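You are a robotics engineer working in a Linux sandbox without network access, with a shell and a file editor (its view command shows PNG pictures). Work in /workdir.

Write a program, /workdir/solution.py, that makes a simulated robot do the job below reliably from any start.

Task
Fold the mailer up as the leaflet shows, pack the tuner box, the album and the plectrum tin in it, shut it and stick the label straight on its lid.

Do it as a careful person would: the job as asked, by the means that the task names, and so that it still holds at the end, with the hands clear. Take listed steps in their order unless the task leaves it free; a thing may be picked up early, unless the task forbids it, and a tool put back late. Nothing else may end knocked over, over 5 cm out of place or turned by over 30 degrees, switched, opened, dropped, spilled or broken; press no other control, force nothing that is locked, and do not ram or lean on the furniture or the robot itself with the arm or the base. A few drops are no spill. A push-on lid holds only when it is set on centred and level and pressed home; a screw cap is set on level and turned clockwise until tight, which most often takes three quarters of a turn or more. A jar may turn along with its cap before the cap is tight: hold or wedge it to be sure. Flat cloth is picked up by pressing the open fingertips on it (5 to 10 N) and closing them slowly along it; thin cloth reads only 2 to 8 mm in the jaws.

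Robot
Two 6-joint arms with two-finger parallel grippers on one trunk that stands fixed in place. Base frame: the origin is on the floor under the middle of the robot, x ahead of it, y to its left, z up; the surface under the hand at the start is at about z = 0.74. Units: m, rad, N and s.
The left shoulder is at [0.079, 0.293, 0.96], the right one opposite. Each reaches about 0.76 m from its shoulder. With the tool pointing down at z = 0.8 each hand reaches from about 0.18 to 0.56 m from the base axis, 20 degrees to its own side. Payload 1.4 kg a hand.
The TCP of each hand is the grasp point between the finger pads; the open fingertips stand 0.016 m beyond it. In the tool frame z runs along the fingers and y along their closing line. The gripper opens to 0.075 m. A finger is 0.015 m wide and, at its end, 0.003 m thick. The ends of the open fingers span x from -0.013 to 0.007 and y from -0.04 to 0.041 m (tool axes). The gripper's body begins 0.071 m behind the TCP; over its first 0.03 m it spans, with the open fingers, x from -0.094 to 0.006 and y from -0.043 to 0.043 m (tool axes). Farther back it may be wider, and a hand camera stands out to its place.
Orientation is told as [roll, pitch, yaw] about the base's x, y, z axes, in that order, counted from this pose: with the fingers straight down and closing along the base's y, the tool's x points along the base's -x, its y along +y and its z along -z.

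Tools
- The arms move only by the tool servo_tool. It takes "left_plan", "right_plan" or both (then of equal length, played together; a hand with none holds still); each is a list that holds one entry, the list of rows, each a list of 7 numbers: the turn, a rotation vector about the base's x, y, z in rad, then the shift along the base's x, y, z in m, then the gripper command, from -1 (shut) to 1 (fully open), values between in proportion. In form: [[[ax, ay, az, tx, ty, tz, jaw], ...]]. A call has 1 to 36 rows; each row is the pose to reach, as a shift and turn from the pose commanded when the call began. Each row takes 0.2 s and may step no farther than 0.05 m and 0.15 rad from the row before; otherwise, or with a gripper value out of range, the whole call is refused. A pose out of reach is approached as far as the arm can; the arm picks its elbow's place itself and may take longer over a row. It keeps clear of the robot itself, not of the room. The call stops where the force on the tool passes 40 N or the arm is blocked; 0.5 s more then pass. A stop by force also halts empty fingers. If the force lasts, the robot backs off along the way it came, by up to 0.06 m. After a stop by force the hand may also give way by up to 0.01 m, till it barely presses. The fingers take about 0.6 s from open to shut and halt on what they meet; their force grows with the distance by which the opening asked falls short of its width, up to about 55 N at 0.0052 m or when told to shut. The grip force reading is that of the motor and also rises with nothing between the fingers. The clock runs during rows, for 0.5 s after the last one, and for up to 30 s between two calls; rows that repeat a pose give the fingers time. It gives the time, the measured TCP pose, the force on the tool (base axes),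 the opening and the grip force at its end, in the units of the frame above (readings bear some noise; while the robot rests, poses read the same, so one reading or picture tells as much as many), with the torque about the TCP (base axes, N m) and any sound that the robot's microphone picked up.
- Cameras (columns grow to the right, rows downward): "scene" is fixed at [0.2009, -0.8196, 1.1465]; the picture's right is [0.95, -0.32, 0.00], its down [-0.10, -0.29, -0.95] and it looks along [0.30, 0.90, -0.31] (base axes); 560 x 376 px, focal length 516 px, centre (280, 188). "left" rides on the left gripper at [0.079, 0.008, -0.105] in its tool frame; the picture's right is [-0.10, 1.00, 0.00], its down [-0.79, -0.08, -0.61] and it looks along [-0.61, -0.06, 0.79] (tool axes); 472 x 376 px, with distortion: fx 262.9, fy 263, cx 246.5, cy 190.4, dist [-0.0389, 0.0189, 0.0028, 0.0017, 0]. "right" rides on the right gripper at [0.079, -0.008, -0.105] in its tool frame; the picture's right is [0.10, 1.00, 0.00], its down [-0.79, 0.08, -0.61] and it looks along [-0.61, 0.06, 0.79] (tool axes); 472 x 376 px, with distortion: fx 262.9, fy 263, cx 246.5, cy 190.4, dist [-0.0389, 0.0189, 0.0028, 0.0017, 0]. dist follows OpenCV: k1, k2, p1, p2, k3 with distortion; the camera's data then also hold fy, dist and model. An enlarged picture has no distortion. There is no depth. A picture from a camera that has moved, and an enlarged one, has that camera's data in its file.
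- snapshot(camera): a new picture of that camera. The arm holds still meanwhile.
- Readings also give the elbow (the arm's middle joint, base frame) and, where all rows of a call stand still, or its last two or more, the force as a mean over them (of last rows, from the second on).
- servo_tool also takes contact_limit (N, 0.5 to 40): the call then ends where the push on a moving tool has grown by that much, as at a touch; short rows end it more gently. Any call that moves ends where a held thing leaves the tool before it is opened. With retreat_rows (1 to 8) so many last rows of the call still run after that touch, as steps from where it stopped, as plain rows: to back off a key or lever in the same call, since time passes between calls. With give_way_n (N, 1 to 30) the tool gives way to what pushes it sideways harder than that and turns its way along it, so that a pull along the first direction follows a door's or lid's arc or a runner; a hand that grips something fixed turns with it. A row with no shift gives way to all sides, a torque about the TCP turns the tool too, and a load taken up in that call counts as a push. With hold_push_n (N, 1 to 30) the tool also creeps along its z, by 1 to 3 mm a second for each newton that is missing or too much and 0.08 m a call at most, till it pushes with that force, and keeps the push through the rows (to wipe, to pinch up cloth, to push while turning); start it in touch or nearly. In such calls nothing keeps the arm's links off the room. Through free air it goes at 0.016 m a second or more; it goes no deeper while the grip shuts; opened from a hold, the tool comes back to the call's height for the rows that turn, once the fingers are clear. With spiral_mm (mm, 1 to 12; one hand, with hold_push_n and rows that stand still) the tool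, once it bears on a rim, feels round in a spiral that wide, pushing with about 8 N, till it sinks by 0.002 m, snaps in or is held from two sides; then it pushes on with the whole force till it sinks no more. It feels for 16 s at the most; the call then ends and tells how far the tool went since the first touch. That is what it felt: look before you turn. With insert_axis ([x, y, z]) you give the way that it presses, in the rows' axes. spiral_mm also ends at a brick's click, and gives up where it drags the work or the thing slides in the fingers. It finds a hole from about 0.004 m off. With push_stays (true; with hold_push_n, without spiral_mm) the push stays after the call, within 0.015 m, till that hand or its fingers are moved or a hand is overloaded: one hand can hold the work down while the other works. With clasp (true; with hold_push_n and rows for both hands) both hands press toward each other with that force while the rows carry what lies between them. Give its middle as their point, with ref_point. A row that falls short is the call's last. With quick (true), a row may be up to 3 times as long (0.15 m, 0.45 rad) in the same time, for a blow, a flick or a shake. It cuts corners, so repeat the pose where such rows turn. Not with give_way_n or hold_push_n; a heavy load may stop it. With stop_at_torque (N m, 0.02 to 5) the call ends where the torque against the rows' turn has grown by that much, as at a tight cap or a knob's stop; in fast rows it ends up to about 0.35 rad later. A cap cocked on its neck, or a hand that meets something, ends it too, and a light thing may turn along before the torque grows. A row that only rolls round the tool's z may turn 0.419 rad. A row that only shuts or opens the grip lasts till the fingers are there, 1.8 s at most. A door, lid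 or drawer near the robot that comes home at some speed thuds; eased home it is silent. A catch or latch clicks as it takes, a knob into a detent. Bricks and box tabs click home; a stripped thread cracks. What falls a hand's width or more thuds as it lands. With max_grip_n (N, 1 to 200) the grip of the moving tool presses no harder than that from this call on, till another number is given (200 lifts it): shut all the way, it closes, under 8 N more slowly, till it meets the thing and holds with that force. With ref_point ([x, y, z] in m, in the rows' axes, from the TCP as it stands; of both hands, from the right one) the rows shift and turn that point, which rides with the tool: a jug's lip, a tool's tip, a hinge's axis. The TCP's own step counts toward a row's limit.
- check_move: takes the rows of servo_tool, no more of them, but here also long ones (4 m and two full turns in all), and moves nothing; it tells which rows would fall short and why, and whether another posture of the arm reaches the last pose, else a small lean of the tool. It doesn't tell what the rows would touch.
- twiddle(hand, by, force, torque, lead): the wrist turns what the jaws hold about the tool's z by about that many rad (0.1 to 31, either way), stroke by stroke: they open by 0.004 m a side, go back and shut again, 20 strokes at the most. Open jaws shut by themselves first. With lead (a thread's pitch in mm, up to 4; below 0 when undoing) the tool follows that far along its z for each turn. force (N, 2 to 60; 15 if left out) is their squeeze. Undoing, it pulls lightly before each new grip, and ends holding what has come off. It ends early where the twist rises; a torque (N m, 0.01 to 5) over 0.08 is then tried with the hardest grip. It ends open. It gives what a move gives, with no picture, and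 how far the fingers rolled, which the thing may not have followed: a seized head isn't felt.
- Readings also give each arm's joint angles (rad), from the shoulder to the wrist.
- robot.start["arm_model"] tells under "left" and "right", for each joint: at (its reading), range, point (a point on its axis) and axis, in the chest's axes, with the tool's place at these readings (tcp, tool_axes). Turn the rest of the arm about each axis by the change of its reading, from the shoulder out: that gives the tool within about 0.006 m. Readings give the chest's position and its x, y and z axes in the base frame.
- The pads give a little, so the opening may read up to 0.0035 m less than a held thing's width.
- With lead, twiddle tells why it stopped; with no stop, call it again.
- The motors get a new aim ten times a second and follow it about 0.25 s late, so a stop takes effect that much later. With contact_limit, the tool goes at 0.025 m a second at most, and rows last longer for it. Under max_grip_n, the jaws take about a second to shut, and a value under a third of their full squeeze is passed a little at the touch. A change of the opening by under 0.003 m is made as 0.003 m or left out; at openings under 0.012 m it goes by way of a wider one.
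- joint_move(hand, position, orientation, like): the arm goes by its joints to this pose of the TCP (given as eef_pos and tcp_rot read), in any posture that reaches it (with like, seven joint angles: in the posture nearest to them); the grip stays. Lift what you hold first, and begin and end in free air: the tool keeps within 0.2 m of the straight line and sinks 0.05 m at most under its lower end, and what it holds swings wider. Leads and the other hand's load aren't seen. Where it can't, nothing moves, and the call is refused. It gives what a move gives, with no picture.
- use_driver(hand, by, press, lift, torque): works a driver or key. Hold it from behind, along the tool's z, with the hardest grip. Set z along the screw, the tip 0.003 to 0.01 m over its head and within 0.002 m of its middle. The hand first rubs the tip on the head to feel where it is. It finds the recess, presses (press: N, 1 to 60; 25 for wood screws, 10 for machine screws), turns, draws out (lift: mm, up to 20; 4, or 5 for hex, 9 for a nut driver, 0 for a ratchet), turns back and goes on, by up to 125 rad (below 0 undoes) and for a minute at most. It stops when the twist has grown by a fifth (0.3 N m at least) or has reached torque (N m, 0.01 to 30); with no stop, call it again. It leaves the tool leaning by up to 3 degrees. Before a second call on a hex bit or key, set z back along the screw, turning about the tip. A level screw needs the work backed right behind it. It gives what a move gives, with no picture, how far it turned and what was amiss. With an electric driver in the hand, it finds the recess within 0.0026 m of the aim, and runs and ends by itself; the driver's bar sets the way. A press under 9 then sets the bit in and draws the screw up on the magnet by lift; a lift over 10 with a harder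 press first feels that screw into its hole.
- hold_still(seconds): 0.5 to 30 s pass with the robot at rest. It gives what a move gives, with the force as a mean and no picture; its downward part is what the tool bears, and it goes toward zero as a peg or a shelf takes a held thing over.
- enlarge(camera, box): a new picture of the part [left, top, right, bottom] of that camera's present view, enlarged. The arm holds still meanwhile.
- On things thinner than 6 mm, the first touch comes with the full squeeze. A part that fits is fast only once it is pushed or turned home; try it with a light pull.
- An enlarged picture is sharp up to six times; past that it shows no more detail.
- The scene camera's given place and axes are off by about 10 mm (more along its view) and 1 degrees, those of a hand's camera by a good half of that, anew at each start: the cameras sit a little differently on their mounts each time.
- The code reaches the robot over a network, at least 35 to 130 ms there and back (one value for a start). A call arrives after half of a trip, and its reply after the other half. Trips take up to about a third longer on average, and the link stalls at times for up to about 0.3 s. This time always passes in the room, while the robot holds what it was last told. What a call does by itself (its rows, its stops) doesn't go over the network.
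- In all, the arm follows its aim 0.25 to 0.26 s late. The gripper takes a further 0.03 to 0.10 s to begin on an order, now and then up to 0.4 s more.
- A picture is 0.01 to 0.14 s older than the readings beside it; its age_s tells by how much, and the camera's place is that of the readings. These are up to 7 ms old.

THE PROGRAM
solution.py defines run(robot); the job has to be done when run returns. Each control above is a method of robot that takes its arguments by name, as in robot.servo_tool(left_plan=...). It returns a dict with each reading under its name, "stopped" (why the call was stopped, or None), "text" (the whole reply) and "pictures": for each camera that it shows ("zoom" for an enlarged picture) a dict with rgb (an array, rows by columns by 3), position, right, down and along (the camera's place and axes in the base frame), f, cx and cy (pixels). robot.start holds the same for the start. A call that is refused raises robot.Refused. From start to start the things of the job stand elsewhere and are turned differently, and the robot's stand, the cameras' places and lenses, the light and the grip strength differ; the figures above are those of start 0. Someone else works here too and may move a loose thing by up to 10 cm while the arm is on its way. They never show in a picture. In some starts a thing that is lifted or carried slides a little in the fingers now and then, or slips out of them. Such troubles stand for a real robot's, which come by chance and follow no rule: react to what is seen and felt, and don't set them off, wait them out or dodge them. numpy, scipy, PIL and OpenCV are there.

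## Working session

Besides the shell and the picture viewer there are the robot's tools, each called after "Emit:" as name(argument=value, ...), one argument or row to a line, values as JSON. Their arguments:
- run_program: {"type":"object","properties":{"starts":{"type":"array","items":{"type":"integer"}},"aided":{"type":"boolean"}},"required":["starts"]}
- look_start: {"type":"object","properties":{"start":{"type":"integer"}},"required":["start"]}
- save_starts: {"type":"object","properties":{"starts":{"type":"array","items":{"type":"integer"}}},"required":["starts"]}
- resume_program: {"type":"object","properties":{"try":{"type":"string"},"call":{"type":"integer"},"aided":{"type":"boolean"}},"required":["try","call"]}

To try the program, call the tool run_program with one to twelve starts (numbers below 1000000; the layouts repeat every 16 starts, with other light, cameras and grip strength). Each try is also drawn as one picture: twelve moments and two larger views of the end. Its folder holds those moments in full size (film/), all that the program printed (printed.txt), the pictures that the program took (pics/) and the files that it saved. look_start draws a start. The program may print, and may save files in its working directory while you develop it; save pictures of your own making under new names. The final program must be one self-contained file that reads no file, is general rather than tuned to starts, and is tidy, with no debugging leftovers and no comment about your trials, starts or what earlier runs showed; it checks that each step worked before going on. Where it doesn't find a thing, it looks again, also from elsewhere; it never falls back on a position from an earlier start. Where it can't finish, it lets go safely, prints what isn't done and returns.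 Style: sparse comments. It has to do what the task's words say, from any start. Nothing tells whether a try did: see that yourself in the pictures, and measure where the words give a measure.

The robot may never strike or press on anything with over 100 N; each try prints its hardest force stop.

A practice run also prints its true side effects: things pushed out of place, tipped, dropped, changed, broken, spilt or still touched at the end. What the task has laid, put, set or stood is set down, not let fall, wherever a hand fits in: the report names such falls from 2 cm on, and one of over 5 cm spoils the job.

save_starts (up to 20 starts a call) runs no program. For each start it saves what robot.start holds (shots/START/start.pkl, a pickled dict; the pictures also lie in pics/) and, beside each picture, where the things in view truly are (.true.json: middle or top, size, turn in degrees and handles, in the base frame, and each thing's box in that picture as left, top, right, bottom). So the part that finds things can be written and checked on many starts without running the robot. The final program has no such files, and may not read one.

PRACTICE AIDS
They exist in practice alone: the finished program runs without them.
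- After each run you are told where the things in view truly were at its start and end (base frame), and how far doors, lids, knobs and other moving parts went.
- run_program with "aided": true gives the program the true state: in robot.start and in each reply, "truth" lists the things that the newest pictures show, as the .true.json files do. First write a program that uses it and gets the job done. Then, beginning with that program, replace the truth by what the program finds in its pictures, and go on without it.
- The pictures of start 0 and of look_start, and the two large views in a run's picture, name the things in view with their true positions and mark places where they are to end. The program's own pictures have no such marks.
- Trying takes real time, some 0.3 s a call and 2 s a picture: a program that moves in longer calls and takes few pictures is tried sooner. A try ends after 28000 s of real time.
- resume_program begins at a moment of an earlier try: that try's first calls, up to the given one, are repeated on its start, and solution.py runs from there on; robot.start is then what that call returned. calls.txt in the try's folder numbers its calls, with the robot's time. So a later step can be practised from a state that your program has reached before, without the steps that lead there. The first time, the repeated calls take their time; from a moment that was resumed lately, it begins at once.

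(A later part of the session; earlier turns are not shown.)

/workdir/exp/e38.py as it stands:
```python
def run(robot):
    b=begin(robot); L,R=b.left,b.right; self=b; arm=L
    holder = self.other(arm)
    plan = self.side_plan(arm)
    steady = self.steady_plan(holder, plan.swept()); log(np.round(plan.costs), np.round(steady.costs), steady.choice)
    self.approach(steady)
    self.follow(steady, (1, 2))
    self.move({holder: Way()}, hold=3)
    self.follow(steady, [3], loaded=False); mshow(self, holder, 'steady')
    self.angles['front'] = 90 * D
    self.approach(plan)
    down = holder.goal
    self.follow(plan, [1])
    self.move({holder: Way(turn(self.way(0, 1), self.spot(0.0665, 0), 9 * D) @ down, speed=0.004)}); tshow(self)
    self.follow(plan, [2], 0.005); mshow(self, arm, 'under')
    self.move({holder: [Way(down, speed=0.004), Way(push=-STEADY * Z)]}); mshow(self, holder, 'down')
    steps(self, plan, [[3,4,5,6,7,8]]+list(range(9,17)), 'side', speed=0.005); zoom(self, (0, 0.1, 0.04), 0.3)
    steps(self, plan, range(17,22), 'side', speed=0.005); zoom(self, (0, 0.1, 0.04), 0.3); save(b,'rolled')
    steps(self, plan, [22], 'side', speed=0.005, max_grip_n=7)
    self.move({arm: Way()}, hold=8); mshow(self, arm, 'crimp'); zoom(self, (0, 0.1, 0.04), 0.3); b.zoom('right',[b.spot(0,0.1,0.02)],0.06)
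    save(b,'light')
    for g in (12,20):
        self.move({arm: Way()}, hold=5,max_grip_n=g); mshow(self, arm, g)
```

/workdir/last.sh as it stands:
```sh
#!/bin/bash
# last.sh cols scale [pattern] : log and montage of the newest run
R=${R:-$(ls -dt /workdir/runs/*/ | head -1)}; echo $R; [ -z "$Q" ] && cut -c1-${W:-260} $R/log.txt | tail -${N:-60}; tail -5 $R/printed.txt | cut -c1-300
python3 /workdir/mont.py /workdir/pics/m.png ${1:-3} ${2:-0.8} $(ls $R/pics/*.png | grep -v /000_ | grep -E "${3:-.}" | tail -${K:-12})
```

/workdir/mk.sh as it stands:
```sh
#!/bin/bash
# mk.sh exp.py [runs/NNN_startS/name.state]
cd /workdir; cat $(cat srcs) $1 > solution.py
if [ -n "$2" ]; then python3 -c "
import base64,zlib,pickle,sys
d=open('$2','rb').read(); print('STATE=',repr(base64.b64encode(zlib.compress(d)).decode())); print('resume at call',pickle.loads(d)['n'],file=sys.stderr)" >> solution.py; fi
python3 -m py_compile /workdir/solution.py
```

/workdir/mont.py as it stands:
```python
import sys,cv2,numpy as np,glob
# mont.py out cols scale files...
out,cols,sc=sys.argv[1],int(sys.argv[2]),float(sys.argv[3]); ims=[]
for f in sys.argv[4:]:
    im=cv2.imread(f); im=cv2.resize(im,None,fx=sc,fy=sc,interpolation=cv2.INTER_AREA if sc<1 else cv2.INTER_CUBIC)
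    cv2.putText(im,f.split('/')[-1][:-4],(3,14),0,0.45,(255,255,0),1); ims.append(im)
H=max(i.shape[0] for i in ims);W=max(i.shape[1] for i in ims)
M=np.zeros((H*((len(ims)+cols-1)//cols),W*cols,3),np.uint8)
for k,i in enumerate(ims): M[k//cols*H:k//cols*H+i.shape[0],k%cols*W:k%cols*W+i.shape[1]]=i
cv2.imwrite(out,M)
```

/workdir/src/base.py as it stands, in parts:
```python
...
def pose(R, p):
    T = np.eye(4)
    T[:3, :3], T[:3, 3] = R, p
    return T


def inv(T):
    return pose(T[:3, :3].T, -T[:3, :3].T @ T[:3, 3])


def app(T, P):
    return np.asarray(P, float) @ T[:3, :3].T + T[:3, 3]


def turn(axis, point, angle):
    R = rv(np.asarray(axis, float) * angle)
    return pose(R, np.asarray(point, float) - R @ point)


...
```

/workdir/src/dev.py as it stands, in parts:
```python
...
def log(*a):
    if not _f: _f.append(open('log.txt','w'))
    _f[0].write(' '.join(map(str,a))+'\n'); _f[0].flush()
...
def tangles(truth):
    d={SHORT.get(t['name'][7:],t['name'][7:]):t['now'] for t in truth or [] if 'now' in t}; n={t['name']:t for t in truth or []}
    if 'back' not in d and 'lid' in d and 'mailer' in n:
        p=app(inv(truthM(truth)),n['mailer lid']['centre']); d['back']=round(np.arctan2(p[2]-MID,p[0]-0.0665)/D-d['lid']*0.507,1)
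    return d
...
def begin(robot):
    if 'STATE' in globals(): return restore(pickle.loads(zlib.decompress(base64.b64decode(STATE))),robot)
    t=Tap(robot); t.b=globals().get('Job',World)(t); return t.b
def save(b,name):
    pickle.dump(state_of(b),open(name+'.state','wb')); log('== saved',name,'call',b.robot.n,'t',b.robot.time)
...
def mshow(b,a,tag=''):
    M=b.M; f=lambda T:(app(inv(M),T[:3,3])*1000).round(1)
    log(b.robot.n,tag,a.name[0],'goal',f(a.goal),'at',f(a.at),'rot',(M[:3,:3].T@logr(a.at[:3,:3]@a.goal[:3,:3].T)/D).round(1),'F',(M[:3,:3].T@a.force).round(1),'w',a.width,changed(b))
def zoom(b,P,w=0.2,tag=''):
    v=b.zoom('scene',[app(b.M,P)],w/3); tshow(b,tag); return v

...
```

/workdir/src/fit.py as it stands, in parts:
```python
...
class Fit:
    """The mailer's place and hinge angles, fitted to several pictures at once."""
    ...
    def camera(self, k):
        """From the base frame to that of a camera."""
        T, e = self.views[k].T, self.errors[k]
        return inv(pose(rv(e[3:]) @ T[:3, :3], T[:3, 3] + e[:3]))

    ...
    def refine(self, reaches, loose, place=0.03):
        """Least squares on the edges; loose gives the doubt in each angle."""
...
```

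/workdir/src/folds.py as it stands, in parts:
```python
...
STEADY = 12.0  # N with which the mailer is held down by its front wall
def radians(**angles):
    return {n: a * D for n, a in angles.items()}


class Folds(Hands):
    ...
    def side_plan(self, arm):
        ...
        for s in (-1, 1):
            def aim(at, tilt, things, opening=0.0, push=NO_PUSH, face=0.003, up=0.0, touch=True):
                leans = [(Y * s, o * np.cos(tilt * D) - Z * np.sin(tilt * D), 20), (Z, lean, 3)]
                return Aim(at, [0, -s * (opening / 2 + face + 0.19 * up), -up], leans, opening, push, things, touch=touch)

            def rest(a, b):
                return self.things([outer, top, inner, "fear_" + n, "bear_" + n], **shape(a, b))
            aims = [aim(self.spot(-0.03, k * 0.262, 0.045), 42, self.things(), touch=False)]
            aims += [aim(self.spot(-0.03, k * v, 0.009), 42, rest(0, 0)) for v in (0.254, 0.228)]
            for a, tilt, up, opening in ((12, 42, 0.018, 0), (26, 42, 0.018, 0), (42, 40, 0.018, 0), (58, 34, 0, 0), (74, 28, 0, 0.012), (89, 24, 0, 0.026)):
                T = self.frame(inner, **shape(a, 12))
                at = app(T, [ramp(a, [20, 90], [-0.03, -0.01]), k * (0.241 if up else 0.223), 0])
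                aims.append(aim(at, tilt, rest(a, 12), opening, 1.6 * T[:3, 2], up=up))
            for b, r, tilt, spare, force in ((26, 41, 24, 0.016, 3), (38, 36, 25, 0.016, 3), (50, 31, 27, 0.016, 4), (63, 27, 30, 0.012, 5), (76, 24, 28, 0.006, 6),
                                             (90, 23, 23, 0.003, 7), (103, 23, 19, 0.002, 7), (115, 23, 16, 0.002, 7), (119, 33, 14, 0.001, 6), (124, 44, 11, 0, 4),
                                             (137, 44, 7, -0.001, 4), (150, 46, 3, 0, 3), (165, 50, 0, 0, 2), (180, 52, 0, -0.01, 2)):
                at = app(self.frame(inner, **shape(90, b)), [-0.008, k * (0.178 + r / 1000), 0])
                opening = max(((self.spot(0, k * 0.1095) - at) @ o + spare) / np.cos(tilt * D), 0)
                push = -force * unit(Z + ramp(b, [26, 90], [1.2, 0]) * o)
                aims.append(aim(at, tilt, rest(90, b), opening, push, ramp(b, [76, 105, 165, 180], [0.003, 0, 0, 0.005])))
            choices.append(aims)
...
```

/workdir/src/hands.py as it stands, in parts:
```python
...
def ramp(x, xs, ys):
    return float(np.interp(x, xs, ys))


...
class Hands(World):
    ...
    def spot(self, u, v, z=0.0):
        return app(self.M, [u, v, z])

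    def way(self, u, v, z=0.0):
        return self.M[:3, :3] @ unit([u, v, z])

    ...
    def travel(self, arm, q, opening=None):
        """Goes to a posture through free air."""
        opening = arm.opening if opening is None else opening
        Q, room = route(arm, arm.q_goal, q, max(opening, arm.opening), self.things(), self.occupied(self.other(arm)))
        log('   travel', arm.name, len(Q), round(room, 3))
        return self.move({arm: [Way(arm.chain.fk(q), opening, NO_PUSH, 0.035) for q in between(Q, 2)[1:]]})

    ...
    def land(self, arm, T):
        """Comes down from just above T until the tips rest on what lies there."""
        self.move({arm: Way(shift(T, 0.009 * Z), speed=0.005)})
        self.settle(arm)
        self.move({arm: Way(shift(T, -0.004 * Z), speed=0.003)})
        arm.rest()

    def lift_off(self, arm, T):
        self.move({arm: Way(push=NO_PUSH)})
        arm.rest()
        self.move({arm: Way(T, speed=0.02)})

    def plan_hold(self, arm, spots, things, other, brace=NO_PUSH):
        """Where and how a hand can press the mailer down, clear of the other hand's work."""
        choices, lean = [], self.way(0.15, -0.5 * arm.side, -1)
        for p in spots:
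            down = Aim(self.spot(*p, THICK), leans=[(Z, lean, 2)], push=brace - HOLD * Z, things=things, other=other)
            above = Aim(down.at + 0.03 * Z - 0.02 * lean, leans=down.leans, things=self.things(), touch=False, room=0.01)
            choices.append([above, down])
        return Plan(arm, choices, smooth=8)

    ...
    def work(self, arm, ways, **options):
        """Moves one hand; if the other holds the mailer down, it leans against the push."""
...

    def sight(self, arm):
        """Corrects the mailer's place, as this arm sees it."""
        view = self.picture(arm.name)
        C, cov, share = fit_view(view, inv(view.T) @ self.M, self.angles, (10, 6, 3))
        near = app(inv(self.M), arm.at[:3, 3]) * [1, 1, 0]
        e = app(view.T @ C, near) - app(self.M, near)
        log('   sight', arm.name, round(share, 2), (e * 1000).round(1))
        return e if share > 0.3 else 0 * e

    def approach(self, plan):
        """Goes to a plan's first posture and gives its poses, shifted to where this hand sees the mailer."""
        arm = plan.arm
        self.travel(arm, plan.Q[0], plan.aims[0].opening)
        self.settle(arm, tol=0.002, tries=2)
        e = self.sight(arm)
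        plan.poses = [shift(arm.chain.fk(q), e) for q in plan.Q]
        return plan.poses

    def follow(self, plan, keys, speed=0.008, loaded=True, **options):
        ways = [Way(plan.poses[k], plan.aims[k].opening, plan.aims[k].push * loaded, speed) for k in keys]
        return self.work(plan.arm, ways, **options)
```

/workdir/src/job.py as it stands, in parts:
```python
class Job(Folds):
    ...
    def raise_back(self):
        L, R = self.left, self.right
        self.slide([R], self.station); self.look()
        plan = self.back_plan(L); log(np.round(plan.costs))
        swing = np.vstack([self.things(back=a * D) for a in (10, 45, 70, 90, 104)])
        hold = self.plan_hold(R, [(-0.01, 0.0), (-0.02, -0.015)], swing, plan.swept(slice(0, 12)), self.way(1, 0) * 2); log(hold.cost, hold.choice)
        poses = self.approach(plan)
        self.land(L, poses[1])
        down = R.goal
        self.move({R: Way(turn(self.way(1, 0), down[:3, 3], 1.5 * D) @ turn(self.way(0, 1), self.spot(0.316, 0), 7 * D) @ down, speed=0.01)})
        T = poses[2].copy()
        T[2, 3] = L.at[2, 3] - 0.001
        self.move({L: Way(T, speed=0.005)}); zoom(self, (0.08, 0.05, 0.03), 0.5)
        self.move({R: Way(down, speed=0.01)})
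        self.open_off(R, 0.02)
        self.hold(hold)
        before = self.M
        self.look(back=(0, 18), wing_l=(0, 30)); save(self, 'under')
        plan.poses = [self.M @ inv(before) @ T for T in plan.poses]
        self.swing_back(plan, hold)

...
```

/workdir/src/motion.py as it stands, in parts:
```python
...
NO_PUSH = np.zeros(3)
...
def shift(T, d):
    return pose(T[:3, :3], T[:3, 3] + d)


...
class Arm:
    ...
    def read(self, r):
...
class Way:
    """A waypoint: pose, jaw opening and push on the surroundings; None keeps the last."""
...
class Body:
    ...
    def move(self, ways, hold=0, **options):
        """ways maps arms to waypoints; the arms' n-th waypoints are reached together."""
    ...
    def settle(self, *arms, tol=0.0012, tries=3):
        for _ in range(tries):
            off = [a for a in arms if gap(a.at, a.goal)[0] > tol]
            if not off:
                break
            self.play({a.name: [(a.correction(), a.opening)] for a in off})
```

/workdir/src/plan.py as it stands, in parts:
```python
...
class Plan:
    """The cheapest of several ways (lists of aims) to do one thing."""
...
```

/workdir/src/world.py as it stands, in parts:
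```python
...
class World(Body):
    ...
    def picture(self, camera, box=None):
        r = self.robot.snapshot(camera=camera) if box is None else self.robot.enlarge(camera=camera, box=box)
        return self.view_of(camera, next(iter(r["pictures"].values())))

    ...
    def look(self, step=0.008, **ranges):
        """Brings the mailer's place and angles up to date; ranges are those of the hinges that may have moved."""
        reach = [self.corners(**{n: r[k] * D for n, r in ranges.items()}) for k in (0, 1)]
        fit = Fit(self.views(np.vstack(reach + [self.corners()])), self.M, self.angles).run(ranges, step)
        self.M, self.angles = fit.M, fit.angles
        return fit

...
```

```bash
cd /workdir; python3 - <<'E'
s=open('src/hands.py').read()
old=s[s.index("    def sight(self, arm):"):s.index("    def follow(self")]
new='''    def sight(self, arm):
        """Where this hand's camera sees the mailer."""
        view = self.picture(arm.name)
        fit = Fit([view], self.M, self.angles)
        fit.refine((14, 9, 5, 3, 3), {n: 4 * D for n, a in self.angles.items() if a > 0.3}, 0.015)
        near = app(inv(self.M), arm.at[:3, 3]) * [1, 1, 0]
        seen = shift(fit.M, app(view.T @ fit.camera(0) @ fit.M, near) - app(fit.M, near))
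        log('   sight', arm.name, round(fit.share, 2), ((app(seen, near) - app(self.M, near)) * 1000).round(1))
        if fit.share < 0.3:
            return self.M
        self.M = fit.M
        return seen

    def approach(self, plan):
        """Goes to a plan's first posture and gives its poses, moved to where this hand sees the mailer."""
        arm = plan.arm
        self.travel(arm, plan.Q[0], plan.aims[0].opening)
        self.settle(arm, tol=0.002, tries=2)
        moved = self.sight(arm) @ inv(plan.M)
        plan.poses, plan.M = [moved @ T for T in plan.poses], moved @ plan.M
        return plan.poses

    def plan(self, arm, choices, smooth):
        plan = Plan(arm, choices, smooth=smooth)
        plan.M = self.M
        return plan

'''
s=s.replace(old,new).replace("return Plan(arm, choices, smooth=8)","return self.plan(arm, choices, 8)"); open('src/hands.py','w').write(s)
import re
s=open('src/folds.py').read()
s=re.sub(r"return Plan\(arm, (\S+), smooth=(\d)\)",r"return self.plan(arm, \1, \2)",s)
s=s.replace("self.spot(-0.03, k * v, 0.009), 42, rest(0, 0)) for v in (0.254, 0.228)]","self.spot(-0.03, k * v, 0.008), 42, rest(0, 0)) for v in (0.254, 0.225)]")
s=s.replace("opening, 1.6 * T[:3, 2], up=up))","opening, 1.6 * T[:3, 2] - ramp(a, [12, 58], [2, 0]) * k * T[:3, 1], up=up))")
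open('src/folds.py','w').write(s)
s=open('src/job.py').read()
s=s.replace("        before = self.M\n","").replace("plan.poses = [self.M @ inv(before) @ T for T in plan.poses]","plan.poses = [self.M @ inv(before) @ T for T in plan.poses]")
s=s.replace("        self.look(back=(0, 18), wing_l=(0, 30)); save","        before = self.M\n        self.look(back=(0, 18), wing_l=(0, 30)); save")
open('src/job.py','w').write(s)
s=open('exp/e38.py').read()
s=s.replace("turn(self.way(0, 1), self.spot(0.0665, 0), 9 * D) @ down","turn(self.way(arm.side, 0), self.spot(0, -arm.side*0.108), 4.5 * D) @ turn(self.way(0, 1), self.spot(0.0665, 0), 4 * D) @ down")
s=s.replace("    self.move({holder: [Way(down, speed=0.004), Way(push=-STEADY * Z)]}); mshow(self, holder, 'down')","    self.move({holder: [Way(down, speed=0.004), Way(push=-STEADY * Z)], arm: Way(plan.poses[3], push=plan.aims[3].push, speed=0.004)}); mshow(self, holder, 'down'); mshow(self, arm)")
s=s.replace("mshow(self, arm, 'under')","mshow(self, arm, 'under'); zoom(self, (0, 0.12, 0.03), 0.5)")
s=s.replace("[[3,4,5,6,7,8]]","[[4,5],[6,7,8]]")
open('exp/e38.py','w').write(s)
E
./mk.sh exp/e38.py runs/053_start3/stood.state
```

```text
resume at call 249
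```

Emit:
resume_program(
  try="053_start3",
  call=249,
  aided=true,
)

```text
start 3: the program ran to its end; ended at 624 s after 40 calls; force stops 0; side effects: ml box front is still touched; ml box left side is still touched; ml box left inner is still touched; picture: runs/056_start3/film.png
truly, at the start (base frame, m): mailer middle [0.364, -0.008, 0.741], turned -90.0 degrees; tuner box middle [0.432, 0.293, 0.749], turned 22.0 degrees; mailer inside top [0.368, -0.008, 0.743], turned -90.0 degrees; album middle [0.573, 0.24, 0.748], turned 86.0 degrees; plectrum tin middle [0.256, 0.31, 0.748], turned -111.0 degrees; label middle [0.484, -0.266, 0.815], turned -97.0 degrees; mailer front wall middle [0.266, -0.007, 0.741], turned to 0.0 degrees (shut 90.0, open 0.0); mailer right front ear middle [0.266, -0.142, 0.741], turned to -0.0 degrees (shut 90.0, open 0.0); mailer left inner wall middle [0.365, 0.201, 0.741], turned to 0.0 degrees (shut 90.0, open 0.0); mailer right outer wall middle [0.362, -0.148, 0.741], turned to 0.0 degrees (shut 90.0, open 0.0); mailer left wall top middle [0.365, 0.167, 0.741], turned to 0.0 degrees (shut 90.0, open 0.0); mailer right wall top middle [0.362, -0.183, 0.741], turned to 0.0 degrees (shut 90.0, open 0.0); mailer left outer wall middle [0.365, 0.132, 0.741], turned to 0.0 degrees (shut 90.0, open 0.0); mailer left front ear middle [0.268, 0.128, 0.741], turned to -0.0 degrees (shut 90.0, open 0.0); mailer right inner wall middle [0.362, -0.217, 0.741], turned to 0.0 degrees (shut 90.0, open 0.0); mailer back wall middle [0.462, -0.009, 0.741], turned to -0.0 degrees (shut 90.0, open 0.0)
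truly, at the end (base frame, m): mailer middle [0.377, 0.009, 0.741], turned -97.0 degrees; tuner box middle [0.433, 0.293, 0.749], turned 22.0 degrees; album middle [0.573, 0.24, 0.748], turned 86.0 degrees; plectrum tin middle [0.256, 0.31, 0.748], turned -111.0 degrees; label middle [0.484, -0.266, 0.815], turned -97.0 degrees; mailer left front ear middle [0.354, 0.117, 0.771], turned to 89.6 degrees (shut 90.0, open 0.0); mailer left inner wall middle [0.388, 0.1, 0.775], turned to 68.1 degrees (shut 90.0, open 0.0); mailer left outer wall middle [0.39, 0.117, 0.773], turned to 89.1 degrees (shut 90.0, open 0.0); mailer left wall top middle [0.39, 0.113, 0.804], turned to 94.3 degrees (shut 90.0, open 0.0); mailer right front ear middle [0.328, -0.093, 0.771], turned to 86.6 degrees (shut 90.0, open 0.0); mailer front wall middle [0.311, 0.017, 0.773], turned to 90.9 degrees (shut 90.0, open 0.0); mailer left back ear middle [0.428, 0.108, 0.773], turned to 89.6 degrees (shut 90.0, open 0.0); mailer right outer wall middle [0.36, -0.13, 0.742], turned to 0.7 degrees (shut 90.0, open 0.0); mailer right back ear middle [0.402, -0.1, 0.773], turned to 91.2 degrees (shut 90.0, open 0.0); mailer back wall middle [0.445, 0.0, 0.773], turned to 86.7 degrees (shut 90.0, open 0.0); mailer left lid wing middle [0.465, 0.119, 0.871], turned to -1.2 degrees (shut 90.0, open 0.0)
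truly, parts that move: mailer front wall turns from 90 (shut) to 0 (open) degrees: 0 at the start, 0 to 91 on the way, 90.9 at the end; mailer right front ear turns from 90 (shut) to 0 (open) degrees: -0 at the start, -0 to 86.7 on the way, 86.6 at the end; mailer left inner wall turns from 90 (shut) to 0 (open) degrees: 0 at the start, 0 to 68.1 on the way, 68.1 at the end; mailer right outer wall turns from 90 (shut) to 0 (open) degrees: 0 at the start, -0.1 to 2.5 on the way, 0.7 at the end; mailer left wall top turns from 90 (shut) to 0 (open) degrees: 0 at the start, 0 to 98 on the way, 94.3 at the end; mailer right wall top turns from 90 (shut) to 0 (open) degrees: 0 at the start, 0 to 0.2 on the way, 0.2 at the end; mailer left outer wall turns from 90 (shut) to 0 (open) degrees: 0 at the start, 0 to 90.4 on the way, 89.1 at the end; mailer left front ear turns from 90 (shut) to 0 (open) degrees: -0 at the start, -0 to 90 on the way, 89.6 at the end
```

```bash
cd /workdir; N=90 W=230 K=5 ./last.sh 3 0.8 zoom | grep -v travel
```

```text
/workdir/runs/056_start3/
[4. 4. 4. 4. 4. 4. 3. 2. 2. 2. 2. 2. 3. 2. 2. 1. 1. 1. 1. 0. 0. 0. 0.] [0. 1. 0. 0.] 0
   sight right 0.7 [-3.  -2.9 -0.3]
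256 steady r goal [-66.7 -40.3  35.7] at [-61.8 -39.7  34.3] rot [ 0.4 -0.6 -1.1] F [-1.  -1.2  0.2] w 0.0022 {'fear_r': 86.7, 'front': 86.9, 'bear_r': 91.3, 'back': 85.4, 'fear_l': 85.9}
   sight left 0.76 [ 5.9 11.9 -2. ]
    262  {'outer_r': 2.3, 'back': 83.8} ([0.38, 0.005, 0.756], -96.0, 7)
263 under l goal [-30.4 227.8   4. ] at [-27.1 230.    1.7] rot [ 0.2 -0.3  0.4] F [-0.3  0.8  1.1] w 0.0 {}
    264  {} ([0.379, 0.005, 0.756], -96.0, 7)
265 down r goal [-65.2 -53.   35.7] at [-66.2 -52.   30.9] rot [-0.1  1.2 -1.2] F [-0.9 -4.5 10.4] w 0.0022 {'inner_l': 6.3, 'front': 90.9, 'top_l': 6.8, 'outer_l': 10.2, 'outer_r': 0.7}
265  l goal [-26.1 228.4  21.6] at [-34.2 225.2  20.4] rot [-0.5  2.2  0.4] F [ 2.   3.1 -1.5] w 0.0 {}
266 ('side', [4, 5]) l goal [-19.9 192.4  79.3] at [-30.5 188.5  78.3] rot [-1.   2.2  0.3] F [-1.   1.2 -0.8] w 0.0 {'inner_l': 8.9, 'top_l': 9.7, 'outer_l': 37.6, 'fear_l': 87.1, 'bear_l': 89.9}
267 ('side', [6, 7, 8]) l goal [-10.6 116.6 107.4] at [-15.2 113.1 107. ] rot [-1.1  0.7 -0.2] F [-0.5  0.9 -1.3] w 0.0259 {'inner_l': 5.1, 'top_l': 5.7, 'outer_l': 88.9, 'fear_l': 89.6, 'wing_l': -1.3}
268 ('side', 9) l goal [ -8.4 111.   97.8] at [-11.5 108.8  94.2] rot [-0.7  1.1  0.1] F [-1.2  2.3  3.3] w 0.0392 {'inner_l': 10.5, 'top_l': 12.4, 'outer_l': 90.4}
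269 ('side', 10) l goal [ -8.5 108.2  87.4] at [-11.  103.9  87.4] rot [-1.5  0.7  0.2] F [0.2 2.8 4.2] w 0.0454 {'inner_l': 13.0, 'top_l': 22.2}
270 ('side', 11) l goal [ -8.5 106.7  76.7] at [-11.   96.4  79.7] rot [-2.5  0.5 -0.3] F [-0.5  0.8  4.3] w 0.0482 {'top_l': 36.4}
271 ('side', 12) l goal [ -8.6 103.9  67.5] at [-12.2  93.3  67.9] rot [-2.4  0.5 -0.7] F [ 0.6 -1.7  4.1] w 0.0486 {'top_l': 54.5, 'inner_l': 12.0}
272 ('side', 13) l goal [ -8.5 100.6  62.3] at [-12.7  97.2  57.1] rot [-1.1  0.9  0.2] F [0.7 0.2 4. ] w 0.0418 {'top_l': 85.5, 'outer_l': 81.4}
273 ('side', 14) l goal [-8.5 97.5 58. ] at [-12.7  93.2  55.7] rot [-1.2  1.5 -0. ] F [-0.7 -0.1  6.9] w 0.0374 {'top_l': 83.8, 'inner_l': 18.5, 'outer_l': 84.1, 'bear_l': 93.7}
274 ('side', 15) l goal [-8.5 95.8 53.3] at [-12.6  92.   54.1] rot [-1.3  1.5  0.3] F [-3.7  0.7  9.7] w 0.0353 {'top_l': 79.5, 'inner_l': 28.9, 'outer_l': 85.4, 'bear_l': 95.0}
  !! call 275 stopped: stopped in row 1 (left hand): the held thing left the tool; the commanded pose is now the measured one
276 ('side', 16) l goal [-8.5 96.2 48.8] at [-12.7  94.9  43.5] rot [-0.4  1.8  0.8] F [ 0.1 -1.2  5.3] w 0.0324 {'top_l': 88.5, 'outer_l': 87.7, 'inner_l': 47.1, 'bear_l': 89.3}
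    277  {} ([0.377, 0.008, 0.742], -97.0, 0)
278 ('side', 17) l goal [-8.5 91.7 42.3] at [-17.1  94.6  33.2] rot [0.5 2.2 0.6] F [-1.4  0.7  3.6] w 0.0403 {'top_l': 97.7, 'outer_l': 88.7, 'inner_l': 44.6}
279 ('side', 18) l goal [-8.4 87.3 34.3] at [-19.   89.5  26.1] rot [0.5 2.2 0.3] F [-2.1  0.7  2.9] w 0.0464 {'inner_l': 42.5}
280 ('side', 19) l goal [-8.4 89.9 29. ] at [-18.6  89.7  21.7] rot [-0.2  1.9  0.2] F [-1.3  0.1  3.2] w 0.0385 {'inner_l': 50.3, 'back': 86.7}
281 ('side', 20) l goal [-8.4 93.8 22.6] at [-17.3  91.2  17.2] rot [-0.9  2.   0.1] F [-2.6 -0.3  3.5] w 0.0328 {'inner_l': 57.3}
282 ('side', 21) l goal [-8.4 98.7 14.6] at [-17.7  92.6  15.7] rot [-2.2  2.5  0.6] F [-4.6  1.1  6.5] w 0.0245 {'inner_l': 64.0}
    283  {} ([0.377, 0.009, 0.741], -97.0, 0)
== saved rolled call 283 t 616.4
284 ('side', 22) l goal [ -8.4 105.3  10.7] at [-17.1  93.6  14.3] rot [-2.5  2.4 -0.3] F [-4.7 -2.8 17.1] w 0.0252 {'top_l': 96.8}
285 crimp l goal [ -8.4 105.3  10.7] at [-16.8  93.6  14.1] rot [-2.5  2.2 -0.3] F [-5.6 -2.3 16.7] w 0.0252 {'inner_l': 65.2}
    286  {} ([0.377, 0.009, 0.741], -97.0, 0)
== saved light call 287 t 620.0
288 12 l goal [ -8.4 105.3  10.7] at [-16.7  93.6  14. ] rot [-2.5  2.2 -0.4] F [-4.4 -1.4 16.7] w 0.0252 {}
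289 20 l goal [ -8.4 105.3  10.7] at [-16.8  93.8  14. ] rot [-2.4  2.2 -0.5] F [-4.9 -0.7 16.9] w 0.0245 {'inner_l': 68.0, 'top_l': 94.3}
```

View /workdir/pics/m.png

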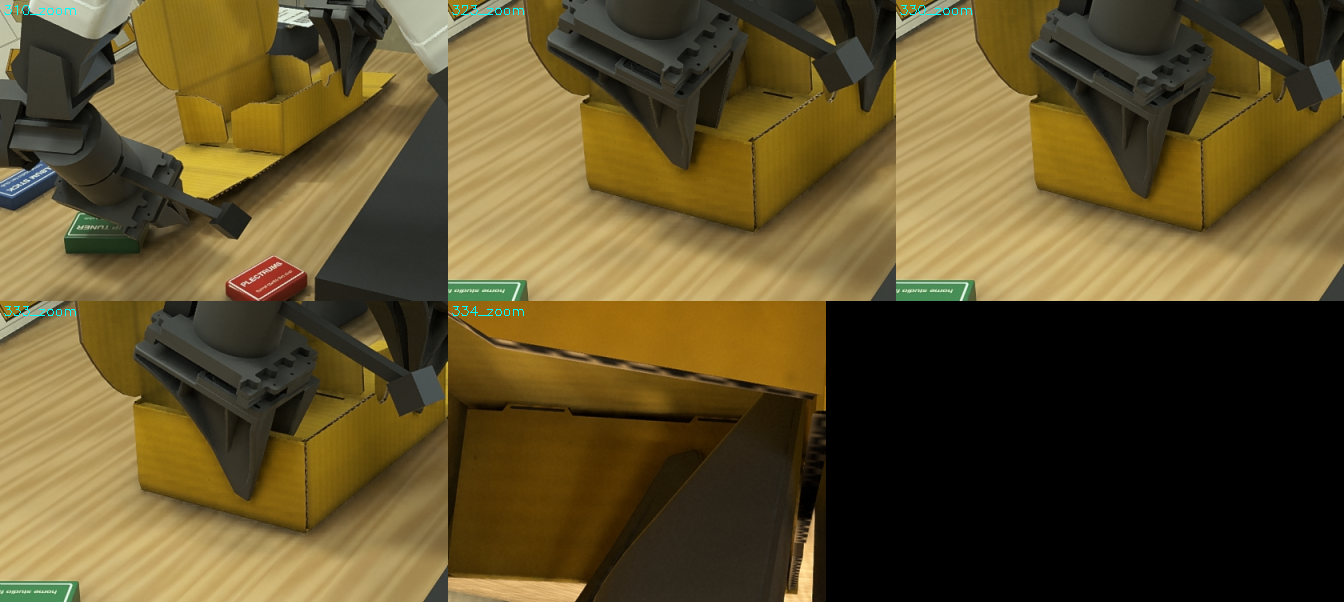

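```bash
cd /workdir; cat > exp/e39.py <<'E'
def run(robot):
    b=begin(robot); L,R=b.left,b.right; self=b; arm=L
    T=shift(arm.goal,0.006*Z-b.way(0,1)*0.004)
    self.work(arm,[Way(T,push=NO_PUSH)]); mshow(self,arm,'relieved')
    for g in (20,26,32,40,50):
        self.move({arm: Way()}, hold=6,max_grip_n=g); mshow(self, arm, g); log(tangles(b.robot.truth), b.reply['left_grip_force'])
    b.zoom('right',[b.spot(0,0.1,0.02)],0.06); save(b,'hard')
    self.move({arm: Way(opening=0.014)}, hold=4,max_grip_n=200); mshow(self, arm, 'open')
    self.move({arm: Way(opening=0.03)}, hold=4); mshow(self, arm, 'open')
    b.zoom('right',[b.spot(0,0.1,0.02)],0.06)
E
./mk.sh exp/e39.py runs/056_start3/light.state
```

```text
resume at call 287
```

Emit:
resume_program(
  try="056_start3",
  call=287,
  aided=true,
)

```text
start 3: the program ran to its end; ended at 636 s after 10 calls; force stops 0; side effects: ml box front is still touched; picture: runs/057_start3/film.png
truly, at the start (base frame, m): mailer middle [0.364, -0.008, 0.741], turned -90.0 degrees; tuner box middle [0.432, 0.293, 0.749], turned 22.0 degrees; mailer inside top [0.368, -0.008, 0.743], turned -90.0 degrees; album middle [0.573, 0.24, 0.748], turned 86.0 degrees; plectrum tin middle [0.256, 0.31, 0.748], turned -111.0 degrees; label middle [0.484, -0.266, 0.815], turned -97.0 degrees; mailer front wall middle [0.266, -0.007, 0.741], turned to 0.0 degrees (shut 90.0, open 0.0); mailer right front ear middle [0.266, -0.142, 0.741], turned to -0.0 degrees (shut 90.0, open 0.0); mailer left inner wall middle [0.365, 0.201, 0.741], turned to 0.0 degrees (shut 90.0, open 0.0); mailer right outer wall middle [0.362, -0.148, 0.741], turned to 0.0 degrees (shut 90.0, open 0.0); mailer left wall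 top middle [0.365, 0.167, 0.741], turned to 0.0 degrees (shut 90.0, open 0.0); mailer right wall top middle [0.362, -0.183, 0.741], turned to 0.0 degrees (shut 90.0, open 0.0); mailer left outer wall middle [0.365, 0.132, 0.741], turned to 0.0 degrees (shut 90.0, open 0.0); mailer left front ear middle [0.268, 0.128, 0.741], turned to -0.0 degrees (shut 90.0, open 0.0); mailer right inner wall middle [0.362, -0.217, 0.741], turned to 0.0 degrees (shut 90.0, open 0.0); mailer back wall middle [0.462, -0.009, 0.741], turned to -0.0 degrees (shut 90.0, open 0.0)
truly, at the end (base frame, m): mailer middle [0.378, 0.008, 0.742], turned -97.0 degrees; tuner box middle [0.433, 0.293, 0.749], turned 22.0 degrees; mailer inside top [0.382, 0.007, 0.743], turned -97.0 degrees; album middle [0.573, 0.24, 0.748], turned 86.0 degrees; plectrum tin middle [0.256, 0.31, 0.748], turned -111.0 degrees; label middle [0.484, -0.266, 0.815], turned -97.0 degrees; mailer left front ear middle [0.355, 0.117, 0.771], turned to 89.6 degrees (shut 90.0, open 0.0); mailer left outer wall middle [0.392, 0.115, 0.773], turned to 89.9 degrees (shut 90.0, open 0.0); mailer left inner wall middle [0.391, 0.108, 0.776], turned to 109.4 degrees (shut 90.0, open 0.0); mailer left wall top middle [0.391, 0.112, 0.806], turned to 69.4 degrees (shut 90.0, open 0.0); mailer right front ear middle [0.328, -0.093, 0.771], turned to 86.6 degrees (shut 90.0, open 0.0); mailer front wall middle [0.312, 0.016, 0.773], turned to 90.5 degrees (shut 90.0, open 0.0); mailer left back ear middle [0.429, 0.107, 0.774], turned to 89.6 degrees (shut 90.0, open 0.0); mailer right outer wall middle [0.36, -0.131, 0.742], turned to 0.7 degrees (shut 90.0, open 0.0); mailer right back ear middle [0.403, -0.101, 0.774],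 turned to 91.2 degrees (shut 90.0, open 0.0); mailer left lid wing middle [0.467, 0.118, 0.871], turned to -1.2 degrees (shut 90.0, open 0.0)
truly, parts that move: mailer front wall turns from 90 (shut) to 0 (open) degrees: 0 at the start, 0 to 91 on the way, 90.5 at the end; mailer right front ear turns from 90 (shut) to 0 (open) degrees: -0 at the start, -0 to 86.7 on the way, 86.6 at the end; mailer left inner wall turns from 90 (shut) to 0 (open) degrees: 0 at the start, 0 to 110.3 on the way, 109.4 at the end; mailer right outer wall turns from 90 (shut) to 0 (open) degrees: 0 at the start, -0.1 to 2.5 on the way, 0.7 at the end; mailer left wall top turns from 90 (shut) to 0 (open) degrees: 0 at the start, 0 to 98 on the way, 69.4 at the end; mailer right wall top turns from 90 (shut) to 0 (open) degrees: 0 at the start, 0 to 0.2 on the way, 0.2 at the end; mailer left outer wall turns from 90 (shut) to 0 (open) degrees: 0 at the start, 0 to 90.4 on the way, 89.9 at the end; mailer left front ear turns from 90 (shut) to 0 (open) degrees: -0 at the start, -0 to 90 on the way, 89.6 at the end
```

```bash
cd /workdir; N=90 W=330 K=2 ./last.sh 2 1.3 zoom | grep -v travel
```

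```text
/workdir/runs/057_start3/
288 relieved l goal [ -8.4 101.3  16.7] at [-17.3  93.8  15. ] rot [-1.9  2.1 -0.4] F [-2.3 -0.2 -0.6] w 0.0252 {'fear_l': 89.6, 'inner_l': 65.5, 'outer_l': 89.1, 'top_l': 96.1, 'fear_r': 86.6, 'front': 90.9, 'bear_l': 89.6, 'bear_r': 91.2, 'back': 86.7}
289 20 l goal [ -8.4 101.3  16.7] at [-16.5  94.8  15.8] rot [-1.5  1.9  0.2] F [-0.3  0.6 -0.4] w 0.022 {'inner_l': 78.7, 'top_l': 86.3}
{'fear_l': 89.6, 'inner_l': 78.7, 'outer_l': 89.5, 'top_l': 86.3, 'fear_r': 86.6, 'front': 91.0, 'bear_l': 89.6, 'outer_r': 0.7, 'bear_r': 91.2, 'back': 86.6} 16.9
290 26 l goal [ -8.4 101.3  16.7] at [-15.4 100.7  16.7] rot [0.2 1.5 0.7] F [-1.   0.9 -2.4] w 0.009 {'outer_l': 90.0, 'inner_l': 110.1, 'top_l': 69.9}
{'fear_l': 89.6, 'outer_l': 90.0, 'inner_l': 110.1, 'top_l': 69.9, 'fear_r': 86.6, 'front': 90.6, 'bear_l': 89.6, 'outer_r': 0.7, 'bear_r': 91.2, 'top_r': 0.2} 26.3
291 32 l goal [ -8.4 101.3  16.7] at [-15.5 100.8  16.7] rot [0.2 1.5 0.7] F [-1.1  0.7 -3.8] w 0.0086 {}
{'fear_l': 89.6, 'outer_l': 90.0, 'inner_l': 110.2, 'top_l': 69.9, 'fear_r': 86.6, 'front': 90.6, 'bear_l': 89.6, 'outer_r': 0.7, 'bear_r': 91.2, 'top_r': 0.2} 32.3
292 40 l goal [ -8.4 101.3  16.7] at [-15.4 100.9  16.8] rot [0.3 1.6 0.7] F [-1.7  0.5 -3.8] w 0.0086 {}
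{'fear_l': 89.6, 'outer_l': 90.0, 'inner_l': 110.2, 'top_l': 69.9, 'fear_r': 86.6, 'front': 90.6, 'bear_l': 89.6, 'outer_r': 0.7, 'bear_r': 91.2, 'top_r': 0.2} 32.5
293 50 l goal [ -8.4 101.3  16.7] at [-15.1 101.2  17.1] rot [0.3 1.5 0.7] F [-0.9 -0.1 -3.9] w 0.0083 {}
{'fear_l': 89.7, 'outer_l': 90.1, 'inner_l': 110.3, 'top_l': 69.8, 'fear_r': 86.6, 'front': 90.6, 'bear_l': 89.7, 'outer_r': 0.7, 'bear_r': 91.2, 'top_r': 0.2} 54.7
== saved hard call 294 t 631.6
295 open l goal [ -8.4 101.3  16.7] at [-14.4 102.1  17.1] rot [0.7 1.3 0.9] F [ 0.8 -0.3 -1. ] w 0.0144 {'wing_l': -1.2}
296 open l goal [ -8.4 101.3  16.7] at [-14.  102.2  17.4] rot [0.8 1.2 0.9] F [-0.1  0.6 -1.2] w 0.0306 {}
```

View /workdir/pics/m.png

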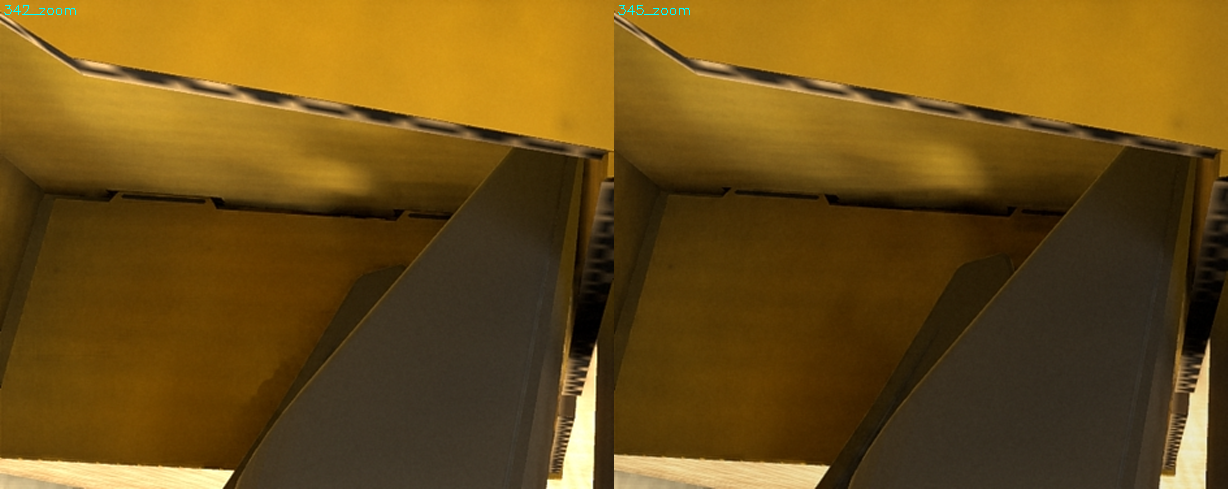

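```bash
cd /workdir; grep -h -i -E "sound|heard|click|thud" runs/*/log.txt | cut -c1-200 | sort | uniq -c | head; cat > exp/e40.py <<'E'
def run(robot):
    b=begin(robot); L,R=b.left,b.right; self=b; arm=L
    self.move({arm: Way(opening=0.03)}, hold=4,max_grip_n=200); mshow(self, arm, 'open'); log(b.reply['text'])
    self.move({arm: Way(shift(arm.goal,0.075*Z),speed=0.015)}); mshow(self, arm, 'up')
    b.angles.update(radians(outer_l=90,top_l=70,inner_l=110))
    T=pose(arm.goal[:3,:3],b.spot(0,0.1035,0.068))
    self.move({arm: Way(shift(T,0.015*Z),0.0)},hold=3)
    self.land(arm,T); mshow(self, arm, 'land')
    for f in (5,10,15,20,25,30):
        self.move({arm: Way(push=-f*Z)},hold=2); mshow(self, arm, f); log(b.reply['text'][-200:] if f==30 else '')
    b.zoom('right',[b.spot(0,0.1,0.03)],0.06); zoom(self, (0, 0.1, 0.04), 0.3)
    self.lift_off(arm,shift(T,0.04*Z)); mshow(self, arm, 'off')
    b.zoom('right',[b.spot(0,0.1,0.03)],0.06)
E
./mk.sh exp/e40.py runs/057_start3/hard.state
```

```text
resume at call 294
```

Emit:
resume_program(
  try="057_start3",
  call=294,
  aided=true,
)

```text
start 3: the program ran to its end; ended at 654 s after 19 calls; force stops 0; side effects: ml box front is still touched; picture: runs/058_start3/film.png
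truly, at the start (base frame, m): mailer middle [0.364, -0.008, 0.741], turned -90.0 degrees; tuner box middle [0.432, 0.293, 0.749], turned 22.0 degrees; mailer inside top [0.368, -0.008, 0.743], turned -90.0 degrees; album middle [0.573, 0.24, 0.748], turned 86.0 degrees; plectrum tin middle [0.256, 0.31, 0.748], turned -111.0 degrees; label middle [0.484, -0.266, 0.815], turned -97.0 degrees; mailer front wall middle [0.266, -0.007, 0.741], turned to 0.0 degrees (shut 90.0, open 0.0); mailer right front ear middle [0.266, -0.142, 0.741], turned to -0.0 degrees (shut 90.0, open 0.0); mailer left inner wall middle [0.365, 0.201, 0.741], turned to 0.0 degrees (shut 90.0, open 0.0); mailer right outer wall middle [0.362, -0.148, 0.741], turned to 0.0 degrees (shut 90.0, open 0.0); mailer left wall top middle [0.365, 0.167, 0.741], turned to 0.0 degrees (shut 90.0, open 0.0); mailer right wall top middle [0.362, -0.183, 0.741], turned to 0.0 degrees (shut 90.0, open 0.0); mailer left outer wall middle [0.365, 0.132, 0.741], turned to 0.0 degrees (shut 90.0, open 0.0); mailer left front ear middle [0.268, 0.128, 0.741], turned to -0.0 degrees (shut 90.0, open 0.0); mailer right inner wall middle [0.362, -0.217, 0.741], turned to 0.0 degrees (shut 90.0, open 0.0); mailer back wall middle [0.462, -0.009, 0.741], turned to -0.0 degrees (shut 90.0, open 0.0)
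truly, at the end (base frame, m): mailer middle [0.378, 0.008, 0.741], turned -97.0 degrees; tuner box middle [0.433, 0.293, 0.749], turned 22.0 degrees; album middle [0.573, 0.24, 0.748], turned 86.0 degrees; plectrum tin middle [0.256, 0.31, 0.748], turned -111.0 degrees; label middle [0.484, -0.266, 0.815], turned -97.0 degrees; mailer right front ear middle [0.328, -0.093, 0.772], turned to 86.6 degrees (shut 90.0, open 0.0); mailer front wall middle [0.312, 0.016, 0.773], turned to 90.4 degrees (shut 90.0, open 0.0); mailer left wall top middle [0.391, 0.112, 0.806], turned to 69.6 degrees (shut 90.0, open 0.0); mailer left lid wing middle [0.467, 0.118, 0.871], turned to -1.2 degrees (shut 90.0, open 0.0); mailer left inner wall middle [0.391, 0.108, 0.776], turned to 108.4 degrees (shut 90.0, open 0.0); mailer left outer wall middle [0.391, 0.115, 0.773], turned to 89.8 degrees (shut 90.0, open 0.0); mailer left front ear middle [0.355, 0.117, 0.772], turned to 89.6 degrees (shut 90.0, open 0.0); mailer left back ear middle [0.429, 0.107, 0.774], turned to 89.6 degrees (shut 90.0, open 0.0); mailer right outer wall middle [0.36, -0.131, 0.742], turned to 0.7 degrees (shut 90.0, open 0.0); mailer right back ear middle [0.403, -0.1, 0.774], turned to 91.2 degrees (shut 90.0, open 0.0); mailer lid middle [0.451, -0.002, 0.869], turned to 0.6 degrees (shut 90.0, open 0.0)
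truly, parts that move: mailer front wall turns from 90 (shut) to 0 (open) degrees: 0 at the start, 0 to 91 on the way, 90.4 at the end; mailer right front ear turns from 90 (shut) to 0 (open) degrees: -0 at the start, -0 to 86.6 on the way, 86.6 at the end; mailer left inner wall turns from 90 (shut) to 0 (open) degrees: 0 at the start, 0 to 110.3 on the way, 108.4 at the end; mailer right outer wall turns from 90 (shut) to 0 (open) degrees: 0 at the start, 0 to 0.7 on the way, 0.7 at the end; mailer left wall top turns from 90 (shut) to 0 (open) degrees: 0 at the start, 0 to 96.4 on the way, 69.6 at the end; mailer right wall top turns from 90 (shut) to 0 (open) degrees: 0 at the start, 0 to 0.2 on the way, 0.2 at the end; mailer left outer wall turns from 90 (shut) to 0 (open) degrees: 0 at the start, 0 to 90.1 on the way, 89.8 at the end; mailer left front ear turns from 90 (shut) to 0 (open) degrees: -0 at the start, -0 to 89.7 on the way, 89.6 at the end
```

```bash
cd /workdir; N=90 W=330 K=3 ./last.sh 3 1.0 zoom | grep -v travel
```

```text
/workdir/runs/058_start3/
295 open l goal [ -8.4 101.3  16.7] at [-14.2 102.4  17.1] rot [0.9 1.2 1. ] F [-1.2  0.6 -0.3] w 0.0302 {'fear_l': 89.6, 'outer_l': 89.9, 'inner_l': 109.3, 'top_l': 69.4, 'fear_r': 86.6, 'front': 90.5, 'bear_l': 89.6, 'bear_r': 91.2, 'wing_l': -1.2, 'back': 86.5}
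time_s: 633.5
left_eef_pos: [0.3657, 0.1071, 0.7786]
left_tcp_rot: [-0.012, -0.396, -0.114]
left_ft_force: [-1.1, 0.7, -0.3]
left_mean force: [0.18, 0.06, -1.37]
left_wrist_torque: [0.0, 0.04, -0.01]
left_width: 0.0302
left_grip_force: 0.0
left_joint angles: [0.586, 0.454, 0.0, 2.147, 0.18, 1.737, 0.44]
left_elbow: [0.173, 0.2251, 1.197]
right_eef_pos: [0.3, -0.0289, 0.7853]
right_tcp_rot: [-0.021, -0.555, 1.435]
right_ft_force: [-1.3, -0.9, 12.3]
right_mean force: [-0.29, -0.89, 11.95]
right_wrist_torque: [0.12, 0.04, -0.04]
right_width: 0.0029
right_grip_force: 8.9
right_joint angles: [0.768, 0.386, 0.0, 2.272, 0.021, 1.257, -0.586]
right_elbow: [0.146, -0.217, 1.205]
left joints allow a turn about the tool's z of: [2.618, -1.571]
chest position: [-0.0, 0.0001, 0.9598]
chest axes: [[1.0, 0.0, 0.0001], [0.0, 1.0, 0.0], [-0.0001, 0.0, 1.0]]
296 up l goal [ -8.4 101.3  91.7] at [ -7.6 100.   90.2] rot [ 0.1 -0.4  0.9] F [ 0.7  0.1 -0.9] w 0.0302 {}
302 land l goal [ -3.9 105.4  63. ] at [ -3.9 105.4  63. ] rot [ 0.7  0.8 -0.3] F [-0.3  0.4  4.2] w 0.0 {}
303 5 l goal [ -3.9 105.4  63. ] at [ -3.4 105.   63.8] rot [ 0.6  0.6 -0.5] F [1.1 0.  8.3] w 0.0 {}

304 10 l goal [ -3.9 105.4  63. ] at [ -2.6 104.4  64.6] rot [ 0.2  0.  -0.6] F [ 1.4  0.2 12.6] w 0.0 {}

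305 15 l goal [ -3.9 105.4  63. ] at [ -2.3 103.4  65. ] rot [ 0.  -0.1 -0.6] F [ 1.8 -0.5 15.7] w 0.0 {}

306 20 l goal [ -3.9 105.4  63. ] at [ -4.8 103.8  63.8] rot [ 0.1  0.3 -0.7] F [ 0.9  0.3 19.2] w 0.0 {}

307 25 l goal [ -3.9 105.4  63. ] at [ -4.7 104.1  62.5] rot [ 0.1  0.5 -0.7] F [ 1.  -2.2 24.7] w 0.0 {}

308 30 l goal [ -3.9 105.4  63. ] at [ -5.  103.5  61.8] rot [-0.   0.6 -0.8] F [ 0.8 -1.6 28. ] w 0.0 {}
146, -0.217, 1.205]
left joints allow a turn about the tool's z of: [2.618, -1.745]
chest position: [-0.0003, 0.0, 0.9598]
chest axes: [[1.0, 0.0, 0.0004], [0.0, 1.0, 0.0001], [-0.0004, -0.0001, 1.0]]
    310  {} ([0.378, 0.008, 0.741], -97.0, 0)
312 off l goal [ -0.  103.5 108. ] at [  0.6 103.6 105.6] rot [ 0.3 -0.1 -0.3] F [ 0.3  0.3 -1.4] w 0.0 {}
```

View /workdir/pics/m.png

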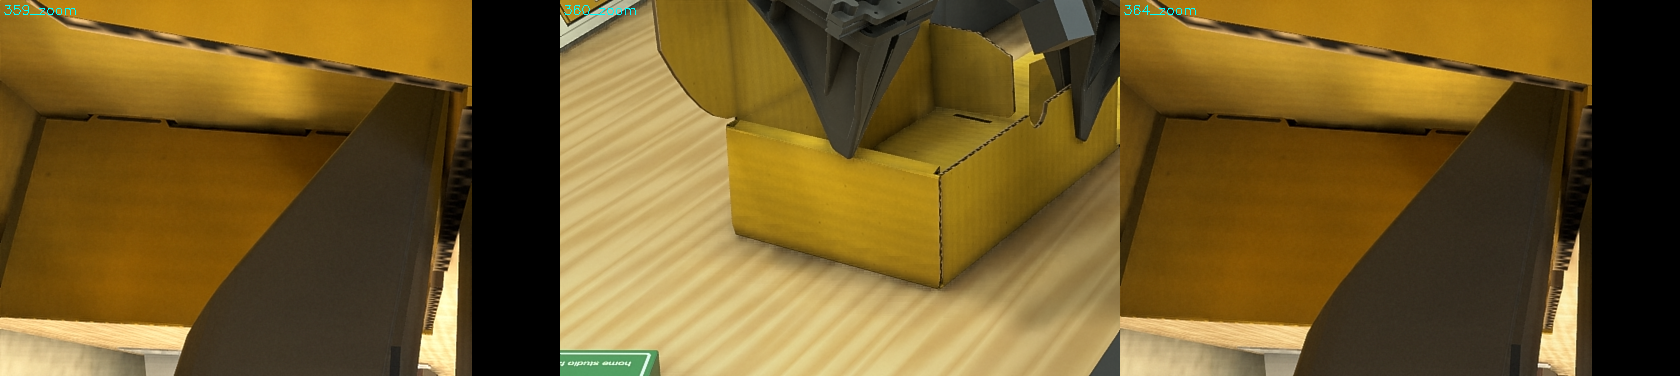

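```bash
cd /workdir; python3 - <<'E'
import cv2,numpy as np,glob
ims=[]
for f,box in (('runs/057_start3/pics/342_zoom.png',(60,125,200,185)),('runs/057_start3/pics/345_zoom.png',(60,125,200,185)),('runs/058_start3/pics/359_zoom.png',(60,100,200,160)),('runs/055_start3/pics/332_zoom.png',(80,125,220,185))):
    im=cv2.imread(f)[box[1]:box[3],box[0]:box[2]]; im=np.clip((im/255.)**0.6*255*1.2,0,255).astype(np.uint8)
    ims.append(cv2.resize(im,None,fx=5,fy=5,interpolation=cv2.INTER_CUBIC))
cv2.imwrite('pics/m.png',np.vstack([np.hstack(ims[:2]),np.hstack(ims[2:])]))
E
cat runs/058_start3/printed.txt | head; ls runs/058_start3 | head -20; grep -il "click" runs/*/* 2>/dev/null | head
```

```text
calls.txt
film
film.png
log.txt
pics
printed.txt
shot0309.pkl
shot0310.pkl
shot0313.pkl
solution.py
trace.txt
runs/003_start0/log.pkl
runs/004_start0/log.pkl
runs/006_start0/log.pkl
runs/006_start0/moves.pkl
runs/007_start0/solution.py
runs/008_start0/solution.py
runs/009_start0/solution.py
runs/010_start0/shot002.pkl
runs/010_start0/solution.py
runs/011_start0/id.pkl
```

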